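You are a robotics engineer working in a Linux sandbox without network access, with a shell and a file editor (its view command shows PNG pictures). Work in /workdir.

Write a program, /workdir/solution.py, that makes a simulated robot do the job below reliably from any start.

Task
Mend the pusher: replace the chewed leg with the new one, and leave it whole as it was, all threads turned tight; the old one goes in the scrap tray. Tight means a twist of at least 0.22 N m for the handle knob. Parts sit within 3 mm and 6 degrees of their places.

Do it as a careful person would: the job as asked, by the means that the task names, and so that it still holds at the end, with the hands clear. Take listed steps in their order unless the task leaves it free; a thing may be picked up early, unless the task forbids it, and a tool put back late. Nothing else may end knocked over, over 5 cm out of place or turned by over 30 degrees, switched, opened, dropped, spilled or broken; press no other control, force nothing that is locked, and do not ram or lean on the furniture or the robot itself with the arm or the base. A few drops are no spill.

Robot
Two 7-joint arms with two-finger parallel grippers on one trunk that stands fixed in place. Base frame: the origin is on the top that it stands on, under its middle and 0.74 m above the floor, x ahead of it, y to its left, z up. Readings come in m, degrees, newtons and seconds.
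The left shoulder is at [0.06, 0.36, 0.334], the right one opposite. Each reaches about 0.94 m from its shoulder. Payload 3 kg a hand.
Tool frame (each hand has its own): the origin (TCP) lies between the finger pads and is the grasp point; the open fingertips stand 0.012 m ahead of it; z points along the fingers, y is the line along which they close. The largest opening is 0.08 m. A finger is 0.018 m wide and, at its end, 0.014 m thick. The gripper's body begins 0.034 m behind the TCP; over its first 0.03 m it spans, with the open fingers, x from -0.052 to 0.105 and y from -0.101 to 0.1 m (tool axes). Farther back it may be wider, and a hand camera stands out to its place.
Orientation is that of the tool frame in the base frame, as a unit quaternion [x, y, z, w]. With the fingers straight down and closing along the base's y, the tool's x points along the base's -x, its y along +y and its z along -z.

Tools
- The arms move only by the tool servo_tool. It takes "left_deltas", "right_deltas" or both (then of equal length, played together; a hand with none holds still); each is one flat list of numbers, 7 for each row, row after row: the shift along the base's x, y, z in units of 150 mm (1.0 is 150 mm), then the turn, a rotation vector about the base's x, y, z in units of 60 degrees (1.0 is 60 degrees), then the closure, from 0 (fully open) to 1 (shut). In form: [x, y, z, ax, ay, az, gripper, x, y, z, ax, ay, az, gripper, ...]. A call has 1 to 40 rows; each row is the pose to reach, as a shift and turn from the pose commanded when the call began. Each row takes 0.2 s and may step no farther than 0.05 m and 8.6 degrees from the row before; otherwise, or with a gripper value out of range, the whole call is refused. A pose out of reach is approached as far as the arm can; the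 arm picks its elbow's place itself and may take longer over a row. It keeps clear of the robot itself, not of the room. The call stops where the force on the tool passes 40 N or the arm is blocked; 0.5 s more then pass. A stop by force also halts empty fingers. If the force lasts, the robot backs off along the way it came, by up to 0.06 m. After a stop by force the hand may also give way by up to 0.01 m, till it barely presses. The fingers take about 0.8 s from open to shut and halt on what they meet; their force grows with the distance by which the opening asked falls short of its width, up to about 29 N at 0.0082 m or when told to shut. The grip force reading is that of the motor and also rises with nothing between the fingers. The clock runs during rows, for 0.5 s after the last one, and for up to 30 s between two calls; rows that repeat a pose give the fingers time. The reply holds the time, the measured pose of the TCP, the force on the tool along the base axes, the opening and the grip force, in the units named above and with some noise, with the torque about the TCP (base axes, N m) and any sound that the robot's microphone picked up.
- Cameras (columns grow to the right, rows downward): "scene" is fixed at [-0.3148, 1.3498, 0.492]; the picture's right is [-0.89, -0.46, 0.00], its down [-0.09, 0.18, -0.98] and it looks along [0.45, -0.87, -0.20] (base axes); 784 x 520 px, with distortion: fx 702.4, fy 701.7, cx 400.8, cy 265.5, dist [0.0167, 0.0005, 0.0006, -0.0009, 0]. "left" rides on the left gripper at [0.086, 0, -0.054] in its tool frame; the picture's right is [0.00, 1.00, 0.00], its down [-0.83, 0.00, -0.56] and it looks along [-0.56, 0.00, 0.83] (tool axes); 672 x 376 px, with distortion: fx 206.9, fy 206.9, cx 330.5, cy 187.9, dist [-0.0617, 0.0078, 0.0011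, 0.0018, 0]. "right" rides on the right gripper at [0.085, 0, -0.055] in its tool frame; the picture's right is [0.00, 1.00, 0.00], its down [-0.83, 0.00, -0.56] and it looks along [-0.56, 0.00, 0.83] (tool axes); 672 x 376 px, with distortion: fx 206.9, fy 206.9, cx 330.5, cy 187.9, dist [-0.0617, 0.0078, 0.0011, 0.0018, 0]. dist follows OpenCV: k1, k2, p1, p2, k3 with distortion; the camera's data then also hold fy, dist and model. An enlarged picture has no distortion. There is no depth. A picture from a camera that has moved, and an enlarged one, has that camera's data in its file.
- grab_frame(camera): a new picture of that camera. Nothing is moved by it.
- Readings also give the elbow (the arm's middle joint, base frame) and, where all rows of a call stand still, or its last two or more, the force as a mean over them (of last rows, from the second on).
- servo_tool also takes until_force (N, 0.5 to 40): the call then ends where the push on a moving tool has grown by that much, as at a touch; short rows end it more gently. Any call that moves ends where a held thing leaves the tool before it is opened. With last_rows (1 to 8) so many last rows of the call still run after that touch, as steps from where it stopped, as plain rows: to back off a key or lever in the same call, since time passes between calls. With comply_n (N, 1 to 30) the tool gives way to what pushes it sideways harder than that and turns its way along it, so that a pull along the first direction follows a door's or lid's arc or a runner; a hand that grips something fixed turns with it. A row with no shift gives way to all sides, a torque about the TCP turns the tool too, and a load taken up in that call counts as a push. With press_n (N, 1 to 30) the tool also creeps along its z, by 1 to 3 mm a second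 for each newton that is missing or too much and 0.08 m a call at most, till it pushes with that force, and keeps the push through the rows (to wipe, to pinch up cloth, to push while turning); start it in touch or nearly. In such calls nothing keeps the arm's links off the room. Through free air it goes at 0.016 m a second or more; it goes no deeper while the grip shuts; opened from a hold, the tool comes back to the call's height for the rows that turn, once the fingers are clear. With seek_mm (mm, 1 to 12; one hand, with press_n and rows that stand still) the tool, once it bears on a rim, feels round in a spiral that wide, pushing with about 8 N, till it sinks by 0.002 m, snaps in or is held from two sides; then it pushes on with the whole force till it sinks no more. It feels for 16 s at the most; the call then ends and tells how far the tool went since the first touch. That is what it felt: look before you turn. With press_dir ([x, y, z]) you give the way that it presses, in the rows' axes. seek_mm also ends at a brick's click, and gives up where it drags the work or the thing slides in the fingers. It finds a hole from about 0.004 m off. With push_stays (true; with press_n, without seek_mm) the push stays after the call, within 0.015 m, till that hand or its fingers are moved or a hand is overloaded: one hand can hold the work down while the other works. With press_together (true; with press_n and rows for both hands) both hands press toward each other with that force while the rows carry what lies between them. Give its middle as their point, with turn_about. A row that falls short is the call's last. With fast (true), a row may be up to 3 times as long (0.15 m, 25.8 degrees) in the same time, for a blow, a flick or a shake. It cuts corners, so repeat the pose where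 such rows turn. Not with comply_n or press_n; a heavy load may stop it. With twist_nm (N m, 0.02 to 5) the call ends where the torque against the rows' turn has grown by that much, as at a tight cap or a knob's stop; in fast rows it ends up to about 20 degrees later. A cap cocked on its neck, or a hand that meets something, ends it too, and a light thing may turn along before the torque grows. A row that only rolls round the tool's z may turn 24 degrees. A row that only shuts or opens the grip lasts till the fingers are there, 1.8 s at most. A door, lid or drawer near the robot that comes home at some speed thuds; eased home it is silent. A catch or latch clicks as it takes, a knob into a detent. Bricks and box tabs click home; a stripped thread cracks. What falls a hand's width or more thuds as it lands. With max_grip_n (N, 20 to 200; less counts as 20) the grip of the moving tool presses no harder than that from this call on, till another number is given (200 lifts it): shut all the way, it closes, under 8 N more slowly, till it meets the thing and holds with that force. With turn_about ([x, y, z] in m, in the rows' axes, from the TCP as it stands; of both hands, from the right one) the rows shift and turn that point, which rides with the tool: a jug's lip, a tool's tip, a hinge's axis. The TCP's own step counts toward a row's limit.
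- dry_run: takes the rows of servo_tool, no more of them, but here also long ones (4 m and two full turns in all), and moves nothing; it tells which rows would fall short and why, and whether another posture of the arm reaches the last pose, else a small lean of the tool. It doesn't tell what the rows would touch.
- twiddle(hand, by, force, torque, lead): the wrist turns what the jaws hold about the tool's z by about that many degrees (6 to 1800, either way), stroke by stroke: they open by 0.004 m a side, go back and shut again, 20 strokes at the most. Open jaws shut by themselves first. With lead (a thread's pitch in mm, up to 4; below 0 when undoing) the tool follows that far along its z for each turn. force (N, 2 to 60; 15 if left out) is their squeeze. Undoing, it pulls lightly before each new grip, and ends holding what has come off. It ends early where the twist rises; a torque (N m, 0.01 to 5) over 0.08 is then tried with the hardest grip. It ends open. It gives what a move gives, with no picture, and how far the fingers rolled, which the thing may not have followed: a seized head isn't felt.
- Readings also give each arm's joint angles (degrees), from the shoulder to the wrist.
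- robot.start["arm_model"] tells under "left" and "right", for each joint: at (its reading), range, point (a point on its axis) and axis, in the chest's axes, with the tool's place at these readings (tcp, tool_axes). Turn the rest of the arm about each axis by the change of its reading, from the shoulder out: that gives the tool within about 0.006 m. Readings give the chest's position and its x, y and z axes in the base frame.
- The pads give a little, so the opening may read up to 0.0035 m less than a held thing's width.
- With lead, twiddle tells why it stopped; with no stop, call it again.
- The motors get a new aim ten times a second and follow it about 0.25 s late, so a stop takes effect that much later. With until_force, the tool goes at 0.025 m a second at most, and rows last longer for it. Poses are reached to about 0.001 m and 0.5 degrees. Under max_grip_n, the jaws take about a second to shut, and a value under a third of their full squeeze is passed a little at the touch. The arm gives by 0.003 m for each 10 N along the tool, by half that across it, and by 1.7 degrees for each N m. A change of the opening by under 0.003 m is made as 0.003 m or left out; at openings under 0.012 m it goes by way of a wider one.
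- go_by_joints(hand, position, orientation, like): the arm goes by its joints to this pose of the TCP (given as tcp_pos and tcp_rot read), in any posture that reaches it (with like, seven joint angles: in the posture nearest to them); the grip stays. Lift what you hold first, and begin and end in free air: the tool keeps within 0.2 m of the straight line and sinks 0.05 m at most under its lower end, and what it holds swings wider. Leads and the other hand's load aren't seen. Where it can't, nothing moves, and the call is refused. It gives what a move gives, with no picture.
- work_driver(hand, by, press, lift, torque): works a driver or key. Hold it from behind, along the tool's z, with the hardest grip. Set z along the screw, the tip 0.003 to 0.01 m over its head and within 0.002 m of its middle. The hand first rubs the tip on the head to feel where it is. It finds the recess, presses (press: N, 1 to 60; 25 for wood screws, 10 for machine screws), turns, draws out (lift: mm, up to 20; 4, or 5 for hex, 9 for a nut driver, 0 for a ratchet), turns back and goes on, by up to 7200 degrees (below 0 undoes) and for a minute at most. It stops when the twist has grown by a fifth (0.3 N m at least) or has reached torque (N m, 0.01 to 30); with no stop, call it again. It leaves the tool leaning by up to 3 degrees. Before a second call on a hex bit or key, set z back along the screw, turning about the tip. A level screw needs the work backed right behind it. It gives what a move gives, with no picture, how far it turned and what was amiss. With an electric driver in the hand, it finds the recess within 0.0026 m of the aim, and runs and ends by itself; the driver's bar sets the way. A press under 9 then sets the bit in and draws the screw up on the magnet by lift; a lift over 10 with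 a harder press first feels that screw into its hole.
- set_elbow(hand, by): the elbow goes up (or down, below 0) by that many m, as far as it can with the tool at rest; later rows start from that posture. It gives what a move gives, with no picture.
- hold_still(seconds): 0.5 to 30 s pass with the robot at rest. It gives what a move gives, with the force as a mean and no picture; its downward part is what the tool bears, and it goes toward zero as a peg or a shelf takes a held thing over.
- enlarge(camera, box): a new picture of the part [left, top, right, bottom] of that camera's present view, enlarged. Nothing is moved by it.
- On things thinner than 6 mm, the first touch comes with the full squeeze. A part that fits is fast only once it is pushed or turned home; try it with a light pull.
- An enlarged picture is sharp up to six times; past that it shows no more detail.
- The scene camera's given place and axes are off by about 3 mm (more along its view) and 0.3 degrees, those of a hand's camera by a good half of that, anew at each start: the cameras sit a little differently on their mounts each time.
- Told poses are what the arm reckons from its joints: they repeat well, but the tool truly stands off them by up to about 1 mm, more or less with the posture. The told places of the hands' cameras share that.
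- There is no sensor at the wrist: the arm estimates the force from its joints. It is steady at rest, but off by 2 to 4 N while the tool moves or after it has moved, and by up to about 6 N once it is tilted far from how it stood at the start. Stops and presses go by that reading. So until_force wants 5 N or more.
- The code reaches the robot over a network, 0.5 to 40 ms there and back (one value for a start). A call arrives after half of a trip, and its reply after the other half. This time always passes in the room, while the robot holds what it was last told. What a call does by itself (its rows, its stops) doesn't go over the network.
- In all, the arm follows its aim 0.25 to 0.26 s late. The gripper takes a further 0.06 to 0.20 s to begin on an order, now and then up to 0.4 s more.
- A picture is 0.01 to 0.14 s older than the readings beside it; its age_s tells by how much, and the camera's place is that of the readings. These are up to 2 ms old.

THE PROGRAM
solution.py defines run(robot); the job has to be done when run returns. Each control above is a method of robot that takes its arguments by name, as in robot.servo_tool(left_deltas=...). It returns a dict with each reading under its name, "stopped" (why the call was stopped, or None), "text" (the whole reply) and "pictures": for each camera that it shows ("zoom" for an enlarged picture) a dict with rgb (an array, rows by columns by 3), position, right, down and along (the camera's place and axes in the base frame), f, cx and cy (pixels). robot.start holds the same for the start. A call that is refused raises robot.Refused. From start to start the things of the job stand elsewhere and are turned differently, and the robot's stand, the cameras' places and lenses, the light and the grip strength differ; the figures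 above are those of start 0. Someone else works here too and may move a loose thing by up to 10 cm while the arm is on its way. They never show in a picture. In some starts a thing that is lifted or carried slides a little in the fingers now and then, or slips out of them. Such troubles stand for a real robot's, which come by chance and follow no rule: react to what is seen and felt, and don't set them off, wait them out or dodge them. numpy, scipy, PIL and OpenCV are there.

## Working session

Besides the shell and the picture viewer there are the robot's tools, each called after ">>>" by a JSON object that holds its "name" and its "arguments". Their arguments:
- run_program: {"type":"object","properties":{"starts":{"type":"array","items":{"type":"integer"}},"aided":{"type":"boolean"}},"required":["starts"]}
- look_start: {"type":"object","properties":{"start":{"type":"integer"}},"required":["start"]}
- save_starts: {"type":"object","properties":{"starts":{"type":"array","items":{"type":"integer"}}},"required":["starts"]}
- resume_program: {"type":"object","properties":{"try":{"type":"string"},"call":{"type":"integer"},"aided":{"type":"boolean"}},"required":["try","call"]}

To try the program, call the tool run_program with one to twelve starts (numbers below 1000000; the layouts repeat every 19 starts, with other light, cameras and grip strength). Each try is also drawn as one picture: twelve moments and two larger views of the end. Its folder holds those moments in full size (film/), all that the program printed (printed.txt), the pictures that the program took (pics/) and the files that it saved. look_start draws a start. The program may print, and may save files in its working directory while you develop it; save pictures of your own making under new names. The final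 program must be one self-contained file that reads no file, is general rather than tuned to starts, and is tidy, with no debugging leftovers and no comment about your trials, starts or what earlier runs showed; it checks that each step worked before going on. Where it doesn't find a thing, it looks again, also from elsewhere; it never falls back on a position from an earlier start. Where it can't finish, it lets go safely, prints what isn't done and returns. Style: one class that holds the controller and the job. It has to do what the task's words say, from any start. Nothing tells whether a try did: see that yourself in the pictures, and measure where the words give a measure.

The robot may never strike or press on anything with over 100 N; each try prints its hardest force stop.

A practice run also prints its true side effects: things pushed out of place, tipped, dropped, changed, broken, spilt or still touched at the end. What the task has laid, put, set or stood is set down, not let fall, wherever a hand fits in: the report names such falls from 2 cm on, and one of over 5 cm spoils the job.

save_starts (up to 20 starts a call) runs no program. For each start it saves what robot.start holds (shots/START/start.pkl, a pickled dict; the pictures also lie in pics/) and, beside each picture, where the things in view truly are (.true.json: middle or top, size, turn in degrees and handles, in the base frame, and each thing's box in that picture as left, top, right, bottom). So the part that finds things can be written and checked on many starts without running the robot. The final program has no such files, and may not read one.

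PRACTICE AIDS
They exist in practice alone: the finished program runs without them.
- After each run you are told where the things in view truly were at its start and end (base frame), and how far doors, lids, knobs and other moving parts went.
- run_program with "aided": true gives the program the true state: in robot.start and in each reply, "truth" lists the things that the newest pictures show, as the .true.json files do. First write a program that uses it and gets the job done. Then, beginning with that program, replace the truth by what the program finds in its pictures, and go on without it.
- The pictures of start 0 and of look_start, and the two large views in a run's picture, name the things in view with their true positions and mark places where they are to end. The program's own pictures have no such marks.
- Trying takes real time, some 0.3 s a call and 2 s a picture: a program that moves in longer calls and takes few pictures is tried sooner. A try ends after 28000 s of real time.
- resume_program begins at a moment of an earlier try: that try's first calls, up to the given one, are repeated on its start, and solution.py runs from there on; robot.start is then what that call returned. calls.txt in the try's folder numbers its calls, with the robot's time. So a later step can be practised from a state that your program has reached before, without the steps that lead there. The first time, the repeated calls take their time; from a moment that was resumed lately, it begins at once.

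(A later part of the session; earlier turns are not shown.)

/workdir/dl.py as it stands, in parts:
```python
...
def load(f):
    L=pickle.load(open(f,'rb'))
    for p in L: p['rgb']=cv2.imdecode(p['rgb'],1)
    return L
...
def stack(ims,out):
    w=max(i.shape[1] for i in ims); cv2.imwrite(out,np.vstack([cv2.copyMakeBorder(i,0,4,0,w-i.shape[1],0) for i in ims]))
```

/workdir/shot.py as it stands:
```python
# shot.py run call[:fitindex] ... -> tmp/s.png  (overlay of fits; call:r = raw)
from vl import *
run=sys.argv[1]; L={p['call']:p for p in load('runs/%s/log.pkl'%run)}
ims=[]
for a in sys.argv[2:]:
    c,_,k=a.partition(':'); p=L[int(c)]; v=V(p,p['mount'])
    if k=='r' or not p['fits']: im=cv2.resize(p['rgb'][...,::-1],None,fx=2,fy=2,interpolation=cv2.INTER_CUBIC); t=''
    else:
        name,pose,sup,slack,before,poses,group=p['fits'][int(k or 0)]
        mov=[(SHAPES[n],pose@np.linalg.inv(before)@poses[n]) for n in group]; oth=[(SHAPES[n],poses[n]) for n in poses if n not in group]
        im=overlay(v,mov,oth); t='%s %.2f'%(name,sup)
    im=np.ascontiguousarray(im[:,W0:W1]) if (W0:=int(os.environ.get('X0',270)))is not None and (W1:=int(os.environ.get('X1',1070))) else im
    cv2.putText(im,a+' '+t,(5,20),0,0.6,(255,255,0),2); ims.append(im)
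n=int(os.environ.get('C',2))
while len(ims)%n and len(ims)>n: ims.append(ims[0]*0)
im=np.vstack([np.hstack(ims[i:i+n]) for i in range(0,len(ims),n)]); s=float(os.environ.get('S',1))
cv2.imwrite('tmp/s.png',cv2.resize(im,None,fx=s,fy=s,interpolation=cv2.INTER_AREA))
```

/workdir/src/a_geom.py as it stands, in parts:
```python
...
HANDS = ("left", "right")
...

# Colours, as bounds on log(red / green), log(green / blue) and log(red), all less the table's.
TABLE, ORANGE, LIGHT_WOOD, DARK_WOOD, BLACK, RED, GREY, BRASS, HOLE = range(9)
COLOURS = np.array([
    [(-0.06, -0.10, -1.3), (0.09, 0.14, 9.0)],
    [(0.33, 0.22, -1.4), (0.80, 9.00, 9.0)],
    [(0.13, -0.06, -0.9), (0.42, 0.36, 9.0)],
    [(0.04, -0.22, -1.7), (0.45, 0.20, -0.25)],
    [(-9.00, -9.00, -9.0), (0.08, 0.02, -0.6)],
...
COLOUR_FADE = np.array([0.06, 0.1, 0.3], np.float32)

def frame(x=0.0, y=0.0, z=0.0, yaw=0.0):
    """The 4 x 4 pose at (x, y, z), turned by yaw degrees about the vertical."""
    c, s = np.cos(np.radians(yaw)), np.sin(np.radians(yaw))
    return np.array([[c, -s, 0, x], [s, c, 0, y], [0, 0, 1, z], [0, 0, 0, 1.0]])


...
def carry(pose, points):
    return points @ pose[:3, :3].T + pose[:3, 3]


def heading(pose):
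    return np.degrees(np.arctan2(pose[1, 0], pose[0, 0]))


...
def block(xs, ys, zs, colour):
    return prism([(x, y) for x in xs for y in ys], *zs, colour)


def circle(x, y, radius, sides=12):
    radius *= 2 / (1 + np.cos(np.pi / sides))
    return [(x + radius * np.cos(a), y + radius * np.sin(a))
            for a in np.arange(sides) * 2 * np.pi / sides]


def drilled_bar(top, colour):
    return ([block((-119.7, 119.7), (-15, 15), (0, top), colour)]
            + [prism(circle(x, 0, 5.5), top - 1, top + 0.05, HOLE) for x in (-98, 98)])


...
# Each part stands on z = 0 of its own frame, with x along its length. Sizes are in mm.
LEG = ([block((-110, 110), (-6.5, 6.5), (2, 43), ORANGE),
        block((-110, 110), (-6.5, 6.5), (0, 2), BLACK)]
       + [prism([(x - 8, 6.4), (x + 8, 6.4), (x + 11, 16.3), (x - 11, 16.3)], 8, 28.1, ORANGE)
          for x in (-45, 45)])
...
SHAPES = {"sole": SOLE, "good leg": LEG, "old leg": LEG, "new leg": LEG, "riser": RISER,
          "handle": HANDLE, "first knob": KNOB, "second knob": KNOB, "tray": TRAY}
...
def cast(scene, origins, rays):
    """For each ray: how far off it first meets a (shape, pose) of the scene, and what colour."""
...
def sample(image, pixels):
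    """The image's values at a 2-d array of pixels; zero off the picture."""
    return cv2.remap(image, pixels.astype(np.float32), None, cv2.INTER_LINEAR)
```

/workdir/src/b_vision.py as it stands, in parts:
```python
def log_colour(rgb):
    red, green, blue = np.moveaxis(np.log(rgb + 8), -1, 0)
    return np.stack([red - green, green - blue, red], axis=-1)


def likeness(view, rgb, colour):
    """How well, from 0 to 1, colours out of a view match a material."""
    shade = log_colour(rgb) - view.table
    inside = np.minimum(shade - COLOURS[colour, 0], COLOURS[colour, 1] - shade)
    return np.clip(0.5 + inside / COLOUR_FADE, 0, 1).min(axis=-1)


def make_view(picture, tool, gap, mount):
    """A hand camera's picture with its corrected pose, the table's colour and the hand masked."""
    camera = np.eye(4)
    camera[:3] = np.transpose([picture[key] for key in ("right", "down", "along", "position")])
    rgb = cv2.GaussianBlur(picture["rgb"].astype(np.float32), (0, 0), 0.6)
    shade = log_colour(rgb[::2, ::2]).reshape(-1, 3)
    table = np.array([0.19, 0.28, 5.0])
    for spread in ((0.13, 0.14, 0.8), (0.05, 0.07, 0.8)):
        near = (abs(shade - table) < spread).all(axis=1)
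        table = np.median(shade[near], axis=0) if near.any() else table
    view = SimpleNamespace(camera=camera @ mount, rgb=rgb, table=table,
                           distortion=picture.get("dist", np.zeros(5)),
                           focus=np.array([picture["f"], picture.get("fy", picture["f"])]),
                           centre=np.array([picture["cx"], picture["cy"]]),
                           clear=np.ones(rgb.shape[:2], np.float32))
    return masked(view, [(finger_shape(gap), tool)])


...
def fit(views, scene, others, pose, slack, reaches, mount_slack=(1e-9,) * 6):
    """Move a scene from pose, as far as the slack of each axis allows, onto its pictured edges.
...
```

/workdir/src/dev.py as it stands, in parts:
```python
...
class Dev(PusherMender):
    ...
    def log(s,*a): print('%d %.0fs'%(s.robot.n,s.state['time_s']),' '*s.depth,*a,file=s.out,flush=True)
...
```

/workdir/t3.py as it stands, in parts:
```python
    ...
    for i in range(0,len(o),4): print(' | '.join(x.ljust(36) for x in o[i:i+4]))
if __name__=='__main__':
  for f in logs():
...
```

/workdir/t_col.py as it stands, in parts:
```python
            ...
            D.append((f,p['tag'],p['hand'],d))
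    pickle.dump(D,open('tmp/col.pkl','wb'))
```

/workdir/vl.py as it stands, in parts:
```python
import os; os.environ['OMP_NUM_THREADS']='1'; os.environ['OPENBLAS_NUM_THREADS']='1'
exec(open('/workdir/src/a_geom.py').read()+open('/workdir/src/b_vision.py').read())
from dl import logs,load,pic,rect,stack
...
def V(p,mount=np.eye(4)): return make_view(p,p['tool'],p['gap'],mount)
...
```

View /workdir/tmp/s.png

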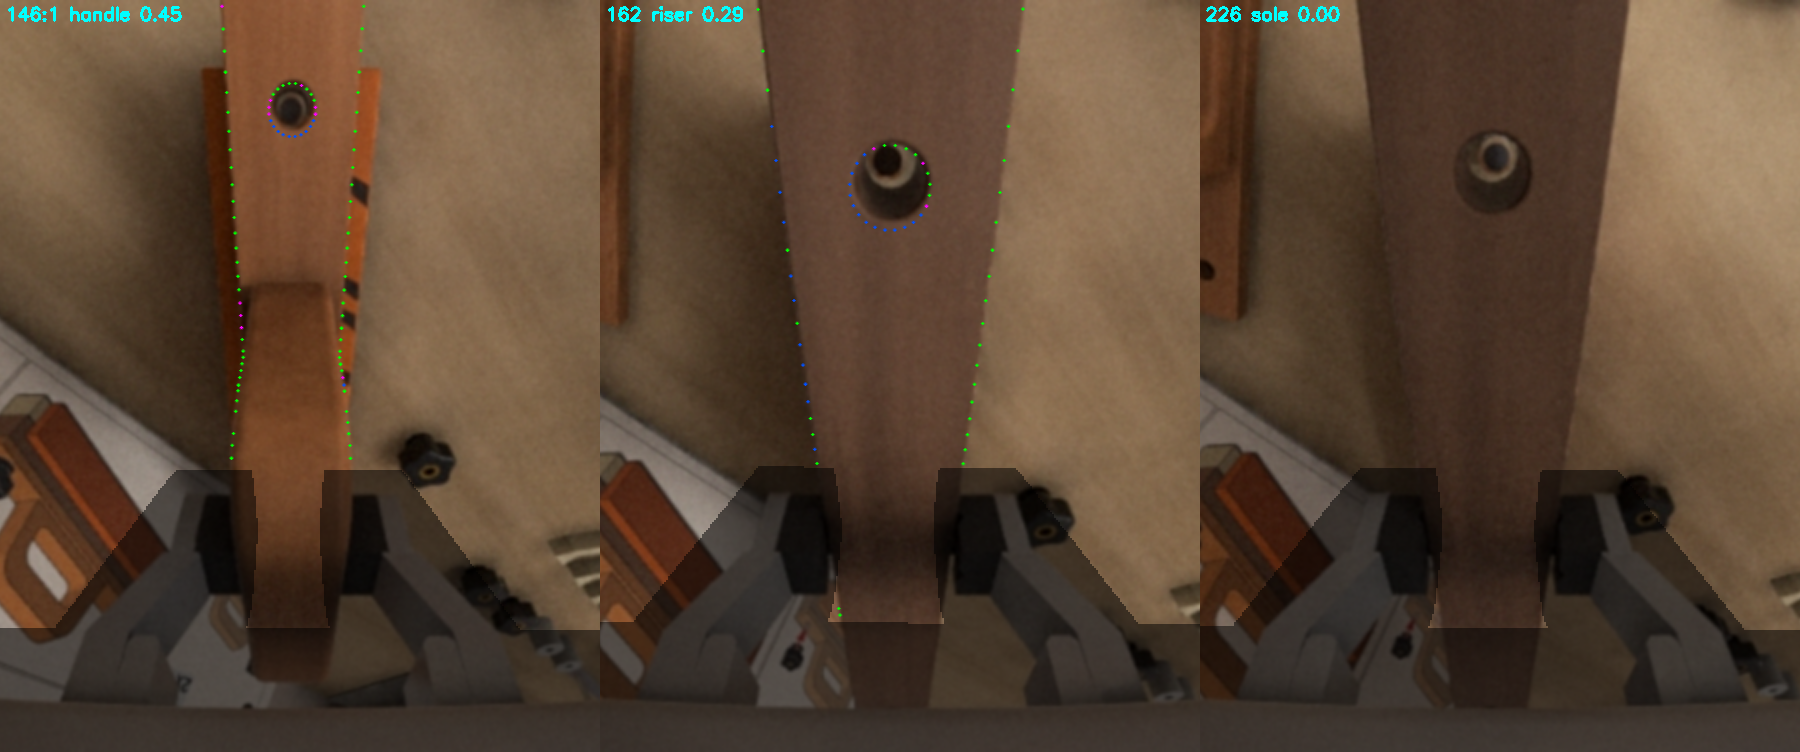

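```bash
cd /workdir && grep -v "^ \|^Trace\|^$" runs/022_start0/log.txt | awk '/assemble new leg/{f=1} f' | head -80 | cut -c1-190 | sed 's/ tilt 0$//'
```

```text
186 357s  > assemble new leg r
190 363s   < choose new leg sole left cost 15.1 goal [0.328 0.062] -35
190 363s   > pick new leg l
193 370s    fit new leg/None n2 sup 0.93 d -1.2 -2.6 2.0 | 0.0 -0.0 179.1 err -0.5 1.3 -0.4 -0.2
193 370s   SETBACK the new leg is not where it was
193 370s  > recover  l
194 371s  > assemble new leg l
195 371s   < choose new leg sole left cost 14.3 goal [0.328 0.062] -35
195 371s   > pick new leg l
198 372s    fit new leg/None n2 sup 0.79 d 0.4 -0.1 -0.1 | -0.0 -0.0 0.0 err -0.1 1.2 -0.5 -0.1
201 378s    < grasp new leg None gap 0.0126 28.8 z 0.0436 q [ 99  16 -17 155  27  11 -57]
203 379s    fit new leg/left n1 sup 0.72 d -2.8 0.7 0.2 | -0.2 1.1 0.2 err -2.1 0.8 0.7 0.1
204 379s   < choose new leg sole left cost 0.0 goal [0.328 0.062] -35
204 379s   > insert new leg l
207 383s    fit sole/None n1 sup 0.65 d -0.4 -0.2 -0.2 | 0.0 -0.0 -0.1 err -0.7 -0.6 -0.3 -0.2
207 383s    fit new leg/left n1 sup 0.47 d -0.8 -0.5 -0.2 | -0.2 -0.1 -0.3 err -2.7 0.6 0.1 0.1 tilt 1
207 383s    fit new leg/left n18 sup 0.63 d -0.8 -0.5 -0.1 | -0.1 0.0 -0.2 err -2.6 0.6 0.2 0.1 tilt 1
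209 385s     stop: stopped in row 7 (left hand): the force on the tool changed by as much [0.3786 0.0252 0.0633] F [-1.1, -0.8, 0.8] Tz 0.25
209 387s    < lower  0.0186 gap 0.0126 29.2 z 0.0633 q [  68   19  -18  144   17   19 -181]
211 388s    fit sole/None n1 sup 0.60 d 0.1 0.1 -0.0 | -0.0 -0.0 0.0 err -0.5 -0.5 -0.3 -0.2
211 388s    fit new leg/left n1 sup 0.63 d 0.4 0.2 0.6 | 0.0 0.1 0.1 err -1.7 1.1 0.8 -0.2 tilt 1
213 388s     stop: stopped in row 7 (left hand): the force on the tool changed by as much [0.3774 0.0269 0.0626] F [-0.2, -0.1, -0.7] Tz 0.23
213 390s    < lower  0.0185 gap 0.0126 28.9 z 0.0626 q [  67   19  -17  144   17   17 -181]
215 391s    fit sole/None n1 sup 0.63 d 0.2 -0.4 -0.2 | -0.0 0.0 0.3 err -0.3 -0.9 -0.5 0.1
215 391s    fit new leg/left n1 sup 0.63 d -0.3 0.1 0.3 | 0.2 0.5 0.0 err -1.6 0.2 -0.1 -0.0 tilt 1
217 392s     stop: stopped in row 7 (left hand): the force on the tool changed by as much [0.3784 0.0243 0.0634] F [-0.5, -0.2, 1.0] Tz 0.06
217 394s    < lower  0.0192 gap 0.0126 28.6 z 0.0634 q [  66   19  -16  144   16   16 -180]
219 395s    fit sole/None n1 sup 0.65 d -0.1 -0.1 -0.0 | -0.0 0.0 0.0 err -0.4 -1.0 -0.5 0.1
219 395s    fit new leg/left n1 sup 0.05 d 0.0 -0.1 -0.2 | 0.2 -0.0 -0.1 err -1.9 -0.5 -0.8 -0.5 tilt 1
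219 395s    fit new leg/left n18 sup 0.47 d 0.0 -0.1 0.4 | 0.2 0.2 -0.1 err -1.8 -0.5 -0.1 -0.5 tilt 1
221 397s    fit sole/None n1 sup 0.64 d -0.1 0.4 -0.0 | 0.0 0.0 -0.2 err -0.4 -0.6 -0.6 -0.0
221 397s    fit new leg/left n1 sup 0.47 d -0.2 0.2 0.4 | 0.1 0.4 0.1 err -1.9 -0.6 0.1 -0.5 tilt 1
221 397s    fit new leg/left n18 sup 0.47 d -0.1 0.2 0.5 | 0.1 0.4 0.0 err -1.8 -0.6 0.2 -0.5 tilt 1
223 398s     stop: stopped in row 6 (left hand): the force on the tool changed by as much [0.3788 0.0255 0.0635] F [-1.2, 0.2, 1.2] Tz 0.05
223 400s    < lower  0.0197 gap 0.0126 29.3 z 0.0635 q [  65   19  -16  145   16   16 -180]
225 401s    fit sole/None n1 sup 0.65 d 0.2 -0.3 -0.0 | -0.0 0.0 0.3 err -1.1 -1.5 -0.6 0.3
225 401s    fit new leg/left n1 sup 0.47 d -0.5 0.0 0.3 | 0.1 0.6 -0.0 err -1.8 -0.4 0.2 -0.1
225 401s    fit new leg/left n18 sup 0.63 d -0.0 0.0 -1.3 | 0.1 -0.5 -0.0 err -1.8 -0.4 -1.5 -0.1
227 403s     stop: stopped in row 7 (left hand): the force on the tool changed by as much [0.3776 0.0263 0.0619] F [-0.4, 0.4, -0.9] Tz 0.2
227 405s    < lower  0.0173 gap 0.0126 28.6 z 0.0619 q [  64   19  -14  145   15   16 -179]
229 406s    fit sole/None n1 sup 0.59 d 0.0 0.5 0.3 | 0.0 -0.0 -0.4 err -0.2 -0.5 -0.3 -0.1
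229 406s    fit new leg/left n1 sup 0.47 d -0.5 -0.0 1.0 | 0.1 1.0 -0.1 err -2.1 -0.3 -2.1 0.3 tilt 2
229 406s    fit new leg/left n18 sup 0.63 d -0.4 -0.0 1.3 | 0.1 1.1 -0.1 err -2.0 -0.2 -1.8 0.3 tilt 2
231 407s    fit sole/None n1 sup 0.63 d -0.2 0.0 -0.0 | 0.0 -0.0 -0.0 err -0.4 -0.4 -0.4 -0.1
231 407s    fit new leg/left n1 sup 0.05 d -0.4 -0.0 -0.1 | 0.0 0.3 -0.0 err -1.6 -0.1 -1.6 -0.4 tilt 1
231 407s    fit new leg/left n18 sup 0.33 d -0.0 -0.0 -1.6 | 0.0 -0.6 -0.0 err -1.6 -0.1 -3.1 -0.3 tilt 1
231 407s   SETBACK the new leg does not sit well in the hand
231 407s  > recover  l
232 409s  > assemble new leg l
233 409s   < choose new leg sole left cost 0.0 goal [0.327 0.062] -35
233 409s   > insert new leg l
236 410s    fit sole/None n1 sup 0.67 d -0.0 -0.0 0.1 | 0.0 0.0 0.1 err -0.4 -0.5 -0.2 -0.0
236 410s    fit new leg/left n1 sup 0.05 d -1.1 -0.0 0.0 | -0.0 0.5 -0.0 err -1.7 -0.4 -0.9 0.2
236 410s    fit new leg/left n18 sup 0.05 d -2.2 0.0 4.0 | -0.0 3.0 -0.1 err -2.1 -0.4 3.0 0.2
236 410s   SETBACK the new leg does not sit well in the hand
236 410s  > recover  l
237 412s  > assemble new leg l
238 412s   < choose new leg sole left cost 0.0 goal [0.327 0.062] -35
238 412s   > insert new leg l
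241 413s    fit sole/None n1 sup 0.75 d 0.1 -0.2 0.0 | 0.0 -0.0 0.1 err -0.3 -0.7 -0.2 0.0
241 413s    fit new leg/left n1 sup 0.05 d -1.1 0.1 -0.0 | -0.0 0.6 -0.0 err -1.8 -0.1 -1.4 0.1
241 413s    fit new leg/left n18 sup 0.47 d -1.2 0.0 0.1 | -0.0 0.6 -0.0 err -1.9 -0.1 -1.3 0.1
243 415s     stop: stopped in row 7 (left hand): the force on the tool changed by as much [0.3787 0.0259 0.0635] F [0.0, -0.4, 0.1] Tz 0.04
243 417s    < lower  0.018 gap 0.0126 28.9 z 0.0635 q [  64   18  -14  145   16   14 -180]
245 418s    fit sole/None n1 sup 0.55 d -0.0 0.4 -0.2 | -0.0 0.0 -0.1 err -0.4 -0.3 -0.4 -0.1
245 418s    fit new leg/left n1 sup 0.05 d 0.7 0.1 0.0 | 0.1 -0.2 0.0 err -1.3 -0.1 -0.6 0.2 tilt 1
245 418s    fit new leg/left n18 sup 0.06 d -0.4 0.1 4.1 | 0.0 2.3 0.0 err -1.6 -0.0 3.4 0.1 tilt 1
245 418s   SETBACK the new leg does not sit well in the hand
245 418s  > recover  l
246 420s  > assemble new leg l
247 420s   < choose new leg sole left cost 0.0 goal [0.328 0.063] -35
247 420s   > insert new leg l
250 421s    fit sole/None n1 sup 0.65 d 0.3 -0.7 0.2 | 0.0 0.0 0.1 err -0.1 -0.9 -0.3 -0.0
250 421s    fit new leg/left n1 sup 0.47 d 0.5 -0.3 0.4 | 0.0 0.2 -0.2 err -1.9 -0.3 -1.1 -0.5
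250 421s    fit new leg/left n18 sup 0.63 d 2.7 -0.3 9.4 | 0.0 6.0 -0.2 err 1.7 -0.2 8.0 -0.5
252 423s    fit sole/None n1 sup 0.80 d 0.6 0.5 -0.3 | -0.0 0.0 -0.1 err 0.5 -0.4 -0.6 -0.1
252 423s    fit new leg/left n1 sup 0.00 d 0.4 0.4 0.1 | -0.1 -0.4 0.1 err 2.3 0.1 8.9 -0.1 tilt 6
252 423s    fit new leg/left n18 sup 0.82 d -1.9 0.4 7.4 | -0.1 4.5 0.1 err 0.4 0.2 16.2 -0.2 tilt 6
254 425s    fit sole/None n1 sup 0.71 d 0.6 -0.1 0.0 | 0.0 -0.0 0.2 err -0.3 -0.3 -0.5 0.1
254 425s    fit new leg/left n1 sup 0.00 d -0.0 -0.0 0.2 | 0.0 -0.6 -0.0 err 0.5 0.3 15.2 -0.3 tilt 10
```

```bash
cd /workdir && X0=370 X1=970 C=3 python shot.py 022_start0 203 207:2 219:1; grep -v "^ \|^Trace\|^$" runs/022_start0/log.txt | awk '/assemble new leg/{f=1} f' | sed -n 81,110p | cut -c1-220;  grep "^[0-9]* [0-9]*s [lr] " runs/022_start0/moves.txt | tail -n 4
```

```text
254 425s    fit new leg/left n18 sup 0.76 d -0.3 0.0 7.1 | -0.0 4.3 -0.0 err 0.2 0.4 22.1 -0.2 tilt 10
256 427s     stop: stopped in row 8 (left hand): the force on the tool changed by as much [0.3717 0.0314 0.0441] F [-0.6, -0.3, 2.3] Tz 0.2
256 429s    < lower  0.0082 gap 0.0126 28.9 z 0.0441 q [  55   23   -4  153   14  -14 -178]
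258 430s    fit sole/None n1 sup 0.69 d -6.2 -0.5 -0.1 | -0.0 0.0 0.1 err -0.1 -1.3 -0.6 0.2 tilt 0
258 430s    fit new leg/left n1 sup 0.86 d -6.4 0.0 -1.2 | -0.0 4.1 0.0 err 1.1 0.1 6.9 0.2 tilt 1
260 432s    fit sole/None n1 sup 0.88 d 0.4 0.2 0.0 | 0.0 -0.0 -0.2 err 0.3 -1.1 -0.6 -0.0 tilt 0
260 432s    fit new leg/left n1 sup 0.77 d -0.2 -0.1 0.4 | 0.0 0.6 -0.0 err 0.8 -0.5 8.0 0.3 tilt 5
262 432s     stop: stopped in row 8 (left hand): the force on the tool changed by as much [0.37   0.0314 0.055 ] F [2.0, -1.3, -0.7] Tz 0.2
262 435s    < lower  0.0137 gap 0.0126 28.8 z 0.055 q [  58   23   -5  155   13  -21 -175]
264 436s    fit sole/None n1 sup 0.89 d -1.1 -0.2 -0.0 | -0.0 -0.0 0.2 err -0.0 -0.7 -0.6 0.2 tilt 0
264 436s    fit new leg/left n1 sup 0.77 d -0.8 -0.2 -0.5 | 0.0 0.3 -0.1 err 1.2 -0.8 4.7 0.2 tilt 3
267 439s     stop: stopped in row 5 (left hand): the force on the tool changed by as much [0.3686 0.0326 0.044 ] F [0.5, -0.1, 2.0] Tz 0.04
267 440s    < lower  0.0019 gap 0.0126 29.3 z 0.044 q [  57   25   -5  155   12  -22 -173]
270 442s   fit sole/None n1 sup 0.98 d -2.1 -0.7 -0.1 | 0.0 0.0 0.1 err 0.9 -0.5 -0.7 0.3 tilt 0
270 442s   fit new leg/sole n1 sup 0.78 d -0.6 -0.1 0.5 | 0.0 0.1 0.1 err 0.0 -0.0 -0.1 0.4 tilt 0
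270 442s  > assemble riser l
272 444s    dry: (row 3: joint 1 at its end (1 is at the shoulder); short by 0.053 m and 11.0 degrees; another posture of the arm reaches the last pose)
272 444s   SETBACK the left hand has no way to [0.  0.7 0.4]
272 444s  > recover  l
272 444s  > assemble riser l
274 445s    dry: (row 3: joint 1 at its end (1 is at the shoulder); short by 0.053 m and 11.0 degrees; another posture of the arm reaches the last pose)
274 445s   SETBACK the left hand has no way to [0.  0.7 0.4]
274 445s  > recover  l
274 445s  > assemble riser l
275 445s    dry: (row 3: joint 1 at its end (1 is at the shoulder); short by 0.053 m and 11.0 degrees; another posture of the arm reaches the last pose)
275 445s   SETBACK the left hand has no way to [0.  0.7 0.4]
275 445s  > recover  l
275 445s  > assemble riser l
276 445s    dry: (row 3: joint 1 at its end (1 is at the shoulder); short by 0.053 m and 11.0 degrees; another posture of the arm reaches the last pose)
276 445s   SETBACK the left hand has no way to [0.  0.7 0.4]
268 441s l n1 0.9s to [0.3686 0.0326 0.044 ] -34.5 err [-0.2  0.1  0. ] [0.2 0.7 0.1] gap 0.0308 F [-0.4, -0.3, -0.3] Tz 0.08 q [  58   26   -6  155   12  -23 -174] {} 
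269 442s l n2 1.0s to [0.3685 0.0326 0.114 ] -34.5 err [-1.1  1.  -0.4] [ 0.   0.7 -0.3] gap 0.0308 F [0.0, 0.1, 0.0] Tz 0.27 q [  73   11  -18  159   22  -12 -181] {} 
271 444s l n3 2.0s to [0.3682 0.0325 0.2   ] -34.4 err [ 0.1 -0.3  0.2] [ 0.   0.4 -0.4] gap 0.0801 F [-0.3, 0.4, 0.3] Tz 0.03 q [ 163   19 -105  156   52   11 -203] {} 
273 445s l n1 0.8s to [0.3682 0.0326 0.2   ] -34.3 err [ 0.2  0.3 -0. ] [ 0.2  0.3 -0.1] gap 0.0801 F [-0.4, 0.6, 0.9] Tz 0.0 q [ 163   19 -105  156   52   11 -203] {} 
```

View /workdir/tmp/s.png

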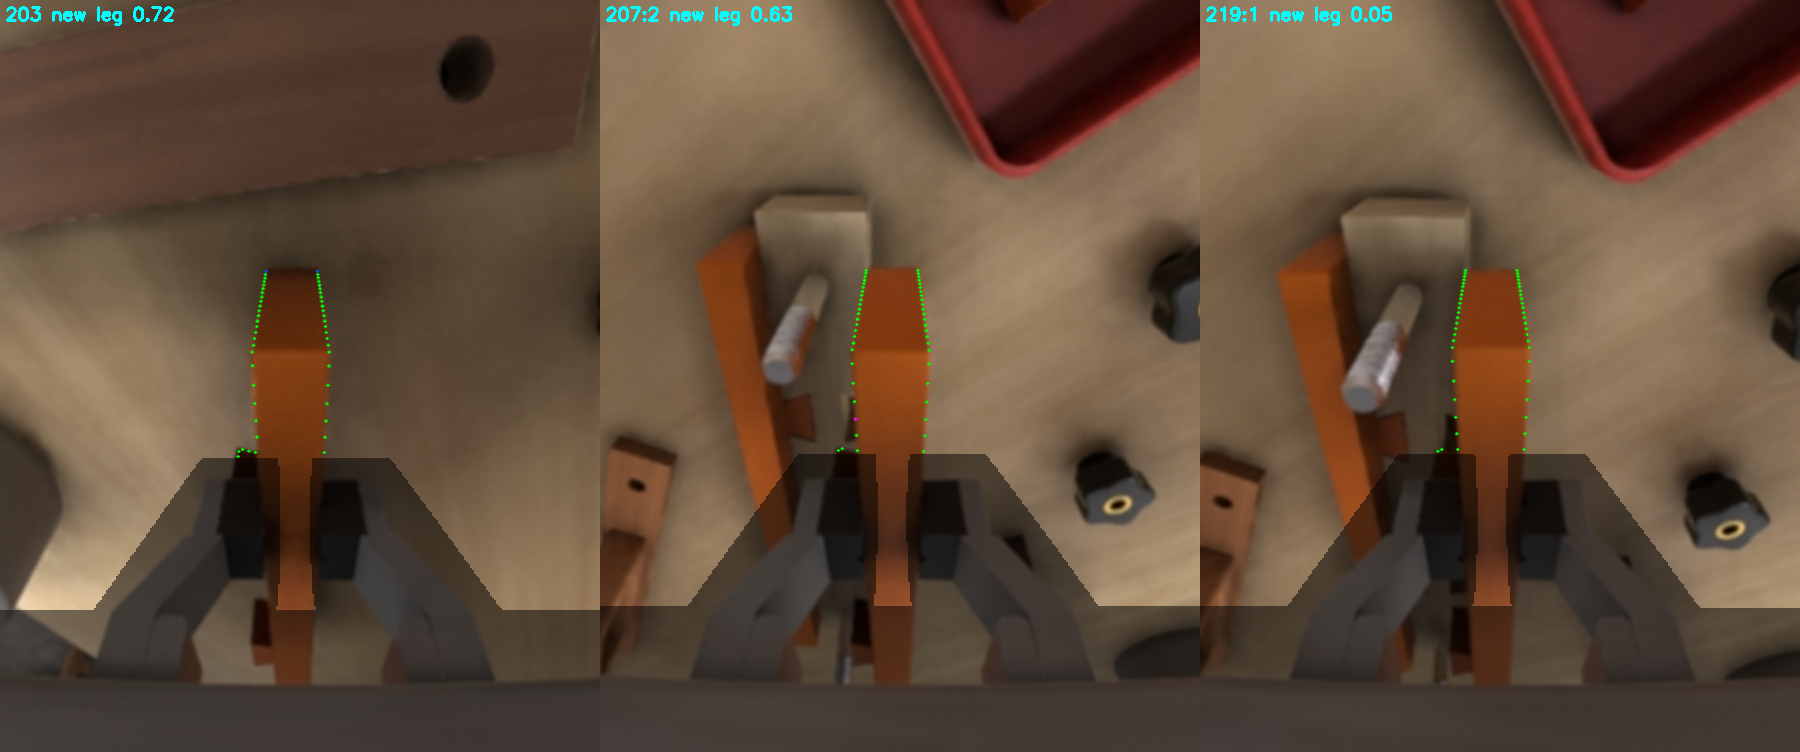

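```bash
cd /workdir && cat > t4.py <<'E'
from vl import *
import glob
from multiprocessing import Pool
NAMES='TABLE ORANGE LIGHT DARK BLACK RED GREY BRASS HOLE'.split()
def one(f):
    out={k:[] for k in range(9)}
    for p in load(f):
        if not p['fits'] or p['fits'][-1][2]<0.28 or p['tool'][2,3]>0.22: continue
        name,pose,sup,slack,before,poses,group=p['fits'][-1]
        poses={n:(pose@np.linalg.inv(before)@poses[n] if n in group else poses[n]) for n in poses}
        v=V(p,p['mount']); sc=[(SHAPES[n],poses[n]) for n in poses]
        u,w=np.meshgrid(np.arange(200,470,2.),np.arange(2,240,2.)); x=(u-v.centre[0])/v.focus[0]; y=(w-v.centre[1])/v.focus[1]
        x0,y0=x.copy(),y.copy(); k1,k2,p1,p2,_=v.distortion
        for i in range(5):
            r=x*x+y*y; g=1+r*(k1+r*k2); x=(x0-2*p1*x*y-p2*(r+2*x*x))/g; y=(y0-2*p2*x*y-p1*(r+2*y*y))/g
        rays=np.stack([x,y,x*0+1],-1).reshape(-1,3)@v.camera[:3,:3].T
        d,c=cast(sc,v.camera[:3,3],rays); c=c.reshape(u.shape); d=d.reshape(u.shape)
        px=np.stack([u,w],-1); sh=log_colour(sample(v.rgb,px))-v.table; ok=sample(v.clear,px)>0.99
        near=ndimage.binary_dilation(np.isfinite(d),iterations=5)
        for k in range(9):
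            m=ndimage.binary_erosion(c==k,iterations=1 if k in(HOLE,GREY) else 2)&ok&near
            if m.any(): a=sh[m]; out[k].append(a[::max(1,len(a)//150)])
    return {k:np.vstack(a) for k,a in out.items() if a}
if __name__=='__main__':
    fs=sorted(f for a in sys.argv[1:] for f in glob.glob('runs/%s*/log.pkl'%a))
    R=Pool(2).map(one,fs); pickle=__import__('pickle'); pickle.dump(R,open('tmp/col.pkl','wb'))
    im=np.full((700,1400,3),255,np.uint8); cols=[(0,200,200),(0,128,255),(0,180,0),(200,0,200),(0,0,0),(0,0,255),(255,128,0),(100,255,255),(255,0,0)]
    for k in range(9):
        A=[r[k] for r in R if k in r]
        if not A: continue
        A=np.vstack(A); print(NAMES[k],len(A),*[np.percentile(A[:,j],[2,10,50,90,98]).round(2) for j in range(3)])
    P=[(k,a) for r in R for k in r for a in r[k][::max(1,len(fs)//2)] if k in (0,1,2,3,4,8)]; import random; random.shuffle(P)
    f1=lambda a:(int((a[0]+0.3)*600),int(700-(a[1]+0.5)*450)); f2=lambda a:(700+int((a[0]-a[1]+0.5)*500),int(700-(a[2]+3)*170))
    for k,a in P: cv2.circle(im,f1(a),1,cols[k],-1); cv2.circle(im,f2(a),1,cols[k],-1)
    for k in range(5): cv2.rectangle(im,f1(np.maximum(COLOURS[k,0],-1)),f1(np.minimum(COLOURS[k,1],1.2)),cols[k],1)
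    for t in np.arange(-0.4,1,0.2): cv2.putText(im,'%.1f'%t,(f1((t,0,0))[0],695),0,0.4,0); cv2.putText(im,'%.1f'%t,(0,f1((0,t,0))[1]),0,0.4,0); cv2.putText(im,'%.1f'%t,(f2((t,0,0))[0],695),0,0.4,0)
    for t in np.arange(-2.5,1,0.5): cv2.putText(im,'%.1f'%t,(700,f2((0,0,t))[1]),0,0.4,0)
    cv2.imwrite('tmp/s.png',im)
E
time python t4.py 022
```

```text
TABLE 12700 [-0.05 -0.02  0.01  0.06  0.11] [-0.07 -0.03 -0.    0.04  0.09] [-1.02 -0.75 -0.29  0.04  0.16]
ORANGE 13067 [0.23 0.42 0.48 0.55 0.6 ] [0.03 0.32 0.59 0.78 0.88] [-1.05 -0.72 -0.16  0.14  0.27]
LIGHT 7915 [0.18 0.21 0.26 0.32 0.38] [0.03 0.1  0.17 0.26 0.32] [-1.11 -0.73 -0.3  -0.04  0.04]
DARK 3473 [0.06 0.08 0.13 0.28 0.33] [-0.1  -0.08 -0.03  0.18  0.22] [-1.14 -1.01 -0.5  -0.16 -0.04]
BLACK 7845 [-0.2  -0.18 -0.13  0.04  0.14] [-0.27 -0.26 -0.21 -0.01  0.06] [-1.81 -1.65 -1.43 -0.77 -0.54]
RED 5705 [0.26 0.48 0.75 0.99 1.16] [-0.24 -0.21 -0.13 -0.    0.07] [-1.34 -1.11 -0.49 -0.22 -0.03]
GREY 3955 [-0.16 -0.14 -0.1   0.11  0.37] [-0.28 -0.26 -0.22 -0.06  0.25] [-0.49 -0.36 -0.18  0.06  0.29]
BRASS 538 [-0.1  -0.02  0.2   0.42  0.54] [-0.12  0.03  0.47  0.85  1.06] [-1.81 -1.53 -1.11 -0.68 -0.12]
HOLE 1560 [-0.11  0.    0.09  0.22  0.31] [-0.27 -0.12 -0.02  0.08  0.17] [-2.66 -1.83 -1.23 -0.52 -0.26]
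real	0m8.081s
user	0m10.525s
sys	0m0.442s
```

View /workdir/tmp/s.png

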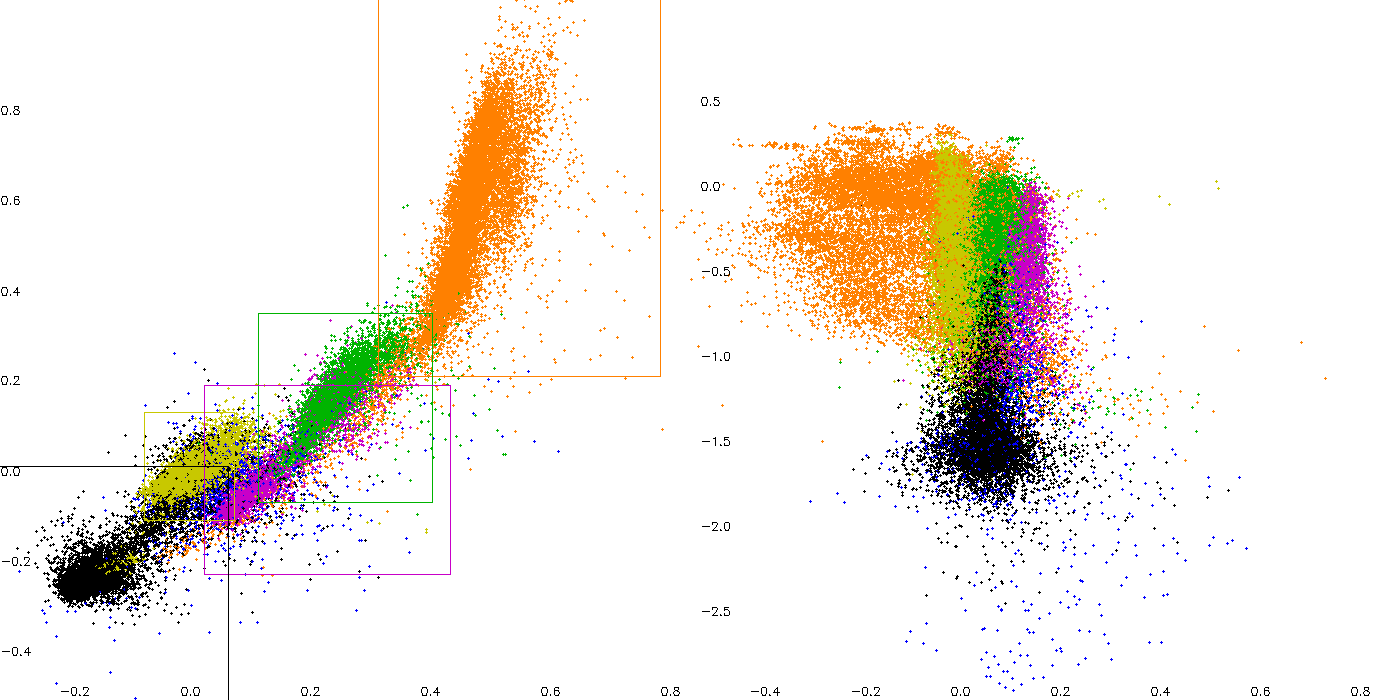

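```bash
cd /workdir && python - <<'E'
s=open('src/a_geom.py').read()
old=s[s.index("# Colours, as bounds"):s.index("def frame(")]
new='''# Colours, as bounds on log(red / green), log(green / blue), log(red) and the first less the
# second, each against the table's; and how gently a colour's likeness fades at its bounds.
TABLE, ORANGE, LIGHT_WOOD, DARK_WOOD, BLACK, RED, GREY, BRASS, HOLE = range(9)
COLOURS = np.array([
    [(-0.09, -0.12, -1.3, -9.00), (0.12, 0.16, 9.0, 0.07)],
    [(0.33, 0.22, -1.4, -9.00), (0.80, 9.00, 9.0, 9.00)],
    [(0.13, -0.06, -1.1, 0.00), (0.42, 0.36, 9.0, 9.00)],
    [(0.01, -0.22, -1.7, 0.07), (0.45, 0.22, 9.0, 9.00)],
    [(-9.00, -9.00, -9.0, -9.00), (0.08, 0.02, -0.6, 9.00)],
    [(0.42, -9.00, -9.0, -9.00), (9.00, 0.08, 9.0, 9.00)],
    [(-9.00, -9.00, -0.9, -9.00), (0.02, -0.10, 9.0, 9.00)],
    [(-0.14, 0.05, -0.9, -9.00), (0.25, 9.00, 9.0, 9.00)],
    [(-9.00, -9.00, -9.0, -9.00), (9.00, 9.00, -1.0, 9.00)]], np.float32)
FADES = np.array([(0.06, 0.1, 0.3, 0.06)] * HOLE + [(1, 1, 1.2, 1)], np.float32)


'''
s=s.replace(old,new)
s=s.replace('''LEG = ([block((-110, 110), (-6.5, 6.5), (2, 43), ORANGE),
        block((-110, 110), (-6.5, 6.5), (0, 2), BLACK)]
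''','''LEG = ([block((-110, 110), (-6.5, 6.5), (2, 43), ORANGE),
        block((-105, 105), (-4, 4), (0, 2), BLACK)]
''')
s=s.replace("circle(x, 0, 5.5), top - 1","circle(x, 0, 5.1), top - 1")
open('src/a_geom.py','w').write(s)
s=open('src/b_vision.py').read()
s=s.replace("return np.stack([red - green, green - blue, red], axis=-1)","return np.stack([red - green, green - blue, red, red - 2 * green + blue], axis=-1)")
s=s.replace("inside / COLOUR_FADE","inside / FADES[colour]")
s=s.replace(".reshape(-1, 3)\n    table = np.array([0.19, 0.28, 5.0])",".reshape(-1, 4)\n    table = np.array([0.19, 0.28, 5.0, -0.09])")
s=s.replace("((0.13, 0.14, 0.8), (0.05, 0.07, 0.8))","((0.13, 0.14, 0.8, 0.12), (0.05, 0.07, 0.8, 0.06))")
open('src/b_vision.py','w').write(s)
E
cat > t5.py <<'E'
# refit logged single-view fits: t5.py runprefix... ; prints support and error stats per kind
from vl import *
import glob
from multiprocessing import Pool
TN={"sole":"pusher sole","good leg":"leg","new leg":"leg","old leg":"chewed leg","riser":"riser","handle":"pusher handle","first knob":"handle knob","second knob":"handle knob","tray":"scrap tray"}
TC={"sole":(0,0,0.0385),"good leg":(0,0.005,0.0215),"new leg":(0,0.005,0.0215),"old leg":(0,0.005,0.0215),"riser":(0,0,0.013),"handle":(0,0,0.038),"first knob":(0,0,0.0125),"second knob":(0,0,0.0125),"tray":(0,0,0.015)}
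def terr(p,name,pose):
    T=[t for t in p['truth'] if t['name']==TN[name]]
    if not T: return np.full(4,np.nan)
    c=carry(pose,np.array(TC[name])); t=min(T,key=lambda t:np.linalg.norm(t['centre']-c)); m=72 if 'knob' in name else 180
    return np.r_[(c-t['centre'])@pose[:3,:3]*1000,(heading(pose)-t['yaw']+m/2)%m-m/2]
def one(f):
    out=[]
    for p in load(f):
        if p['tool'][2,3]>0.25: continue
        v=V(p,p['mount']); done=set()
        for name,pose,sup,slack,before,poses,group in p['fits']:
            if name in done or not np.linalg.norm(terr(p,name,pose)[:3])<5: continue
            done.add(name); sc=[(SHAPES[n],np.linalg.inv(before)@poses[n]) for n in group]; oth=[(SHAPES[n],poses[n]) for n in poses if n not in group]
            g=pose if 'knob' in name or name=='new leg' and p['holder'][name] is None else before
            q,s,_=fit([v],sc,oth,g,slack,(8,4,2,2)); h=p['holder'][name]
            out.append(('%s/%s'%(name.split()[-1] if name!='sole' else 'sole%d'%len(group),'hand' if h in HANDS else h),f.split('/')[1],p['call'],sup,s,*terr(p,name,q)))
    return out
if __name__=='__main__':
    fs=sorted(f for a in sys.argv[1:] for f in glob.glob('runs/%s*/log.pkl'%a))
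    R=[r for o in Pool(2).map(one,fs) for r in o]
    for k in sorted({r[0] for r in R}):
        Q=[r for r in R if r[0]==k]; A=np.array([r[3:] for r in Q]); w=sorted(Q,key=lambda r:r[4])[:2]
        print('%-13s n%3d old'%(k,len(A)),np.percentile(A[:,0],[0,10,50]).round(2),'new',np.percentile(A[:,1],[0,10,50]).round(2),'mean',A[:,2:].mean(0).round(1),'sd',A[:,2:].std(0).round(1),*['%s:%d'%r[1:3] for r in w])
E
time python t5.py 022
```

```text
handle/hand   n  3 old [0.36 0.38 0.42] new [0.36 0.38 0.45] mean [ 0.1 -0.4  0.4  0.1] sd [0.4 0.5 0.7 0.3] 022_start2:128 022_start13:146
handle/sole   n  3 old [0.72 0.74 0.82] new [0.73 0.74 0.82] mean [-0.4 -0.1 -0.6  0.2] sd [0.6 0.3 0.1 0.3] 022_start2:123 022_start0:126
knob/hand     n  6 old [0.8  0.8  0.87] new [0.8  0.8  0.88] mean [ 0.3 -0.5  0.2  0.5] sd [0.7 0.6 0.3 0.8] 022_start0:115 022_start13:86
knob/sole     n  6 old [0.77 0.82 0.89] new [0.85 0.88 0.93] mean [-0.3 -0.1  0.9  0.4] sd [0.9 0.4 0.5 0.7] 022_start2:41 022_start0:85
leg/None      n  4 old [0.79 0.83 0.94] new [0.92 0.93 0.96] mean [-1.   0.5 -0.6 -0.1] sd [0.2 0.8 0.3 0.2] 022_start2:202 022_start0:193
leg/hand      n 23 old [0.05 0.05 0.63] new [0.63 0.63 0.78] mean [-0.8  0.3 -0.5 -0.1] sd [1.  0.7 1.4 0.3] 022_start0:203 022_start0:207
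leg/sole      n  6 old [0.78 0.82 0.89] new [0.77 0.77 0.82] mean [-0.2  0.2 -0.6  0.3] sd [0.2 0.7 0.4 0.2] 022_start2:221 022_start2:168
riser/None    n  2 old [0.65 0.65 0.67] new [0.81 0.81 0.82] mean [ 0.2  0.1  0.1 -0.1] sd [0.6 0.5 0.2 0. ] 022_start2:225 022_start13:217
riser/hand    n  5 old [0.22 0.22 0.29] new [0.11 0.14 0.25] mean [-0.6 -0.3 -0.7 -0.1] sd [0.4 0.3 0.3 0.1] 022_start2:144 022_start0:147
riser/sole    n  3 old [0.49 0.5  0.52] new [0.76 0.76 0.8 ] mean [ 0.2 -0.1 -0.4  0.1] sd [0.4 0.7 0.1 0.2] 022_start2:139 022_start0:142
sole2/None    n 23 old [0.55 0.6  0.65] new [0.57 0.63 0.71] mean [-0.2 -0.5 -0.2 -0. ] sd [0.3 0.5 0.3 0.3] 022_start0:245 022_start0:231
sole3/None    n 19 old [0. 0. 0.] new [0. 0. 0.] mean [ 0.  -0.3 -0.5  0. ] sd [0.8 0.8 0.5 0.5] 022_start13:226 022_start13:243
sole4/None    n  6 old [0.74 0.75 0.86] new [0.83 0.84 0.87] mean [-0.1 -0.1 -0.5  0. ] sd [0.5 0.3 0.1 0.2] 022_start13:157 022_start2:128
sole5/None    n  6 old [0.68 0.7  0.73] new [0.57 0.58 0.75] mean [ 0.5 -0.2 -0.8  0.1] sd [0.5 0.3 0.1 0.2] 022_start13:130 022_start2:112
sole6/None    n  6 old [0.73 0.75 0.79] new [0.5  0.54 0.68] mean [-0.3 -0.  -0.5  0.2] sd [0.5 0.5 0.3 0.2] 022_start13:86 022_start0:71
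sole7/None    n 21 old [0.6  0.68 0.78] new [0.58 0.64 0.7 ] mean [-0.   0.3 -1.2 -0.1] sd [1.3 1.5 1.3 0.2] 022_start13:49 022_start13:41
tray/None     n  3 old [0. 0. 0.] new [0. 0. 0.] mean [ 1.2  0.6 -1.5 -0.1] sd [0.9 0.5 0.3 0.2] 022_start0:168 022_start2:177
real	0m10.338s
user	0m15.546s
sys	0m0.191s
```

```bash
cd /workdir && X0=370 X1=970 C=3 S=0.9 python shot.py 022_start2 144 128 177 71:1 225 221:1
```

```text
(no output)
```

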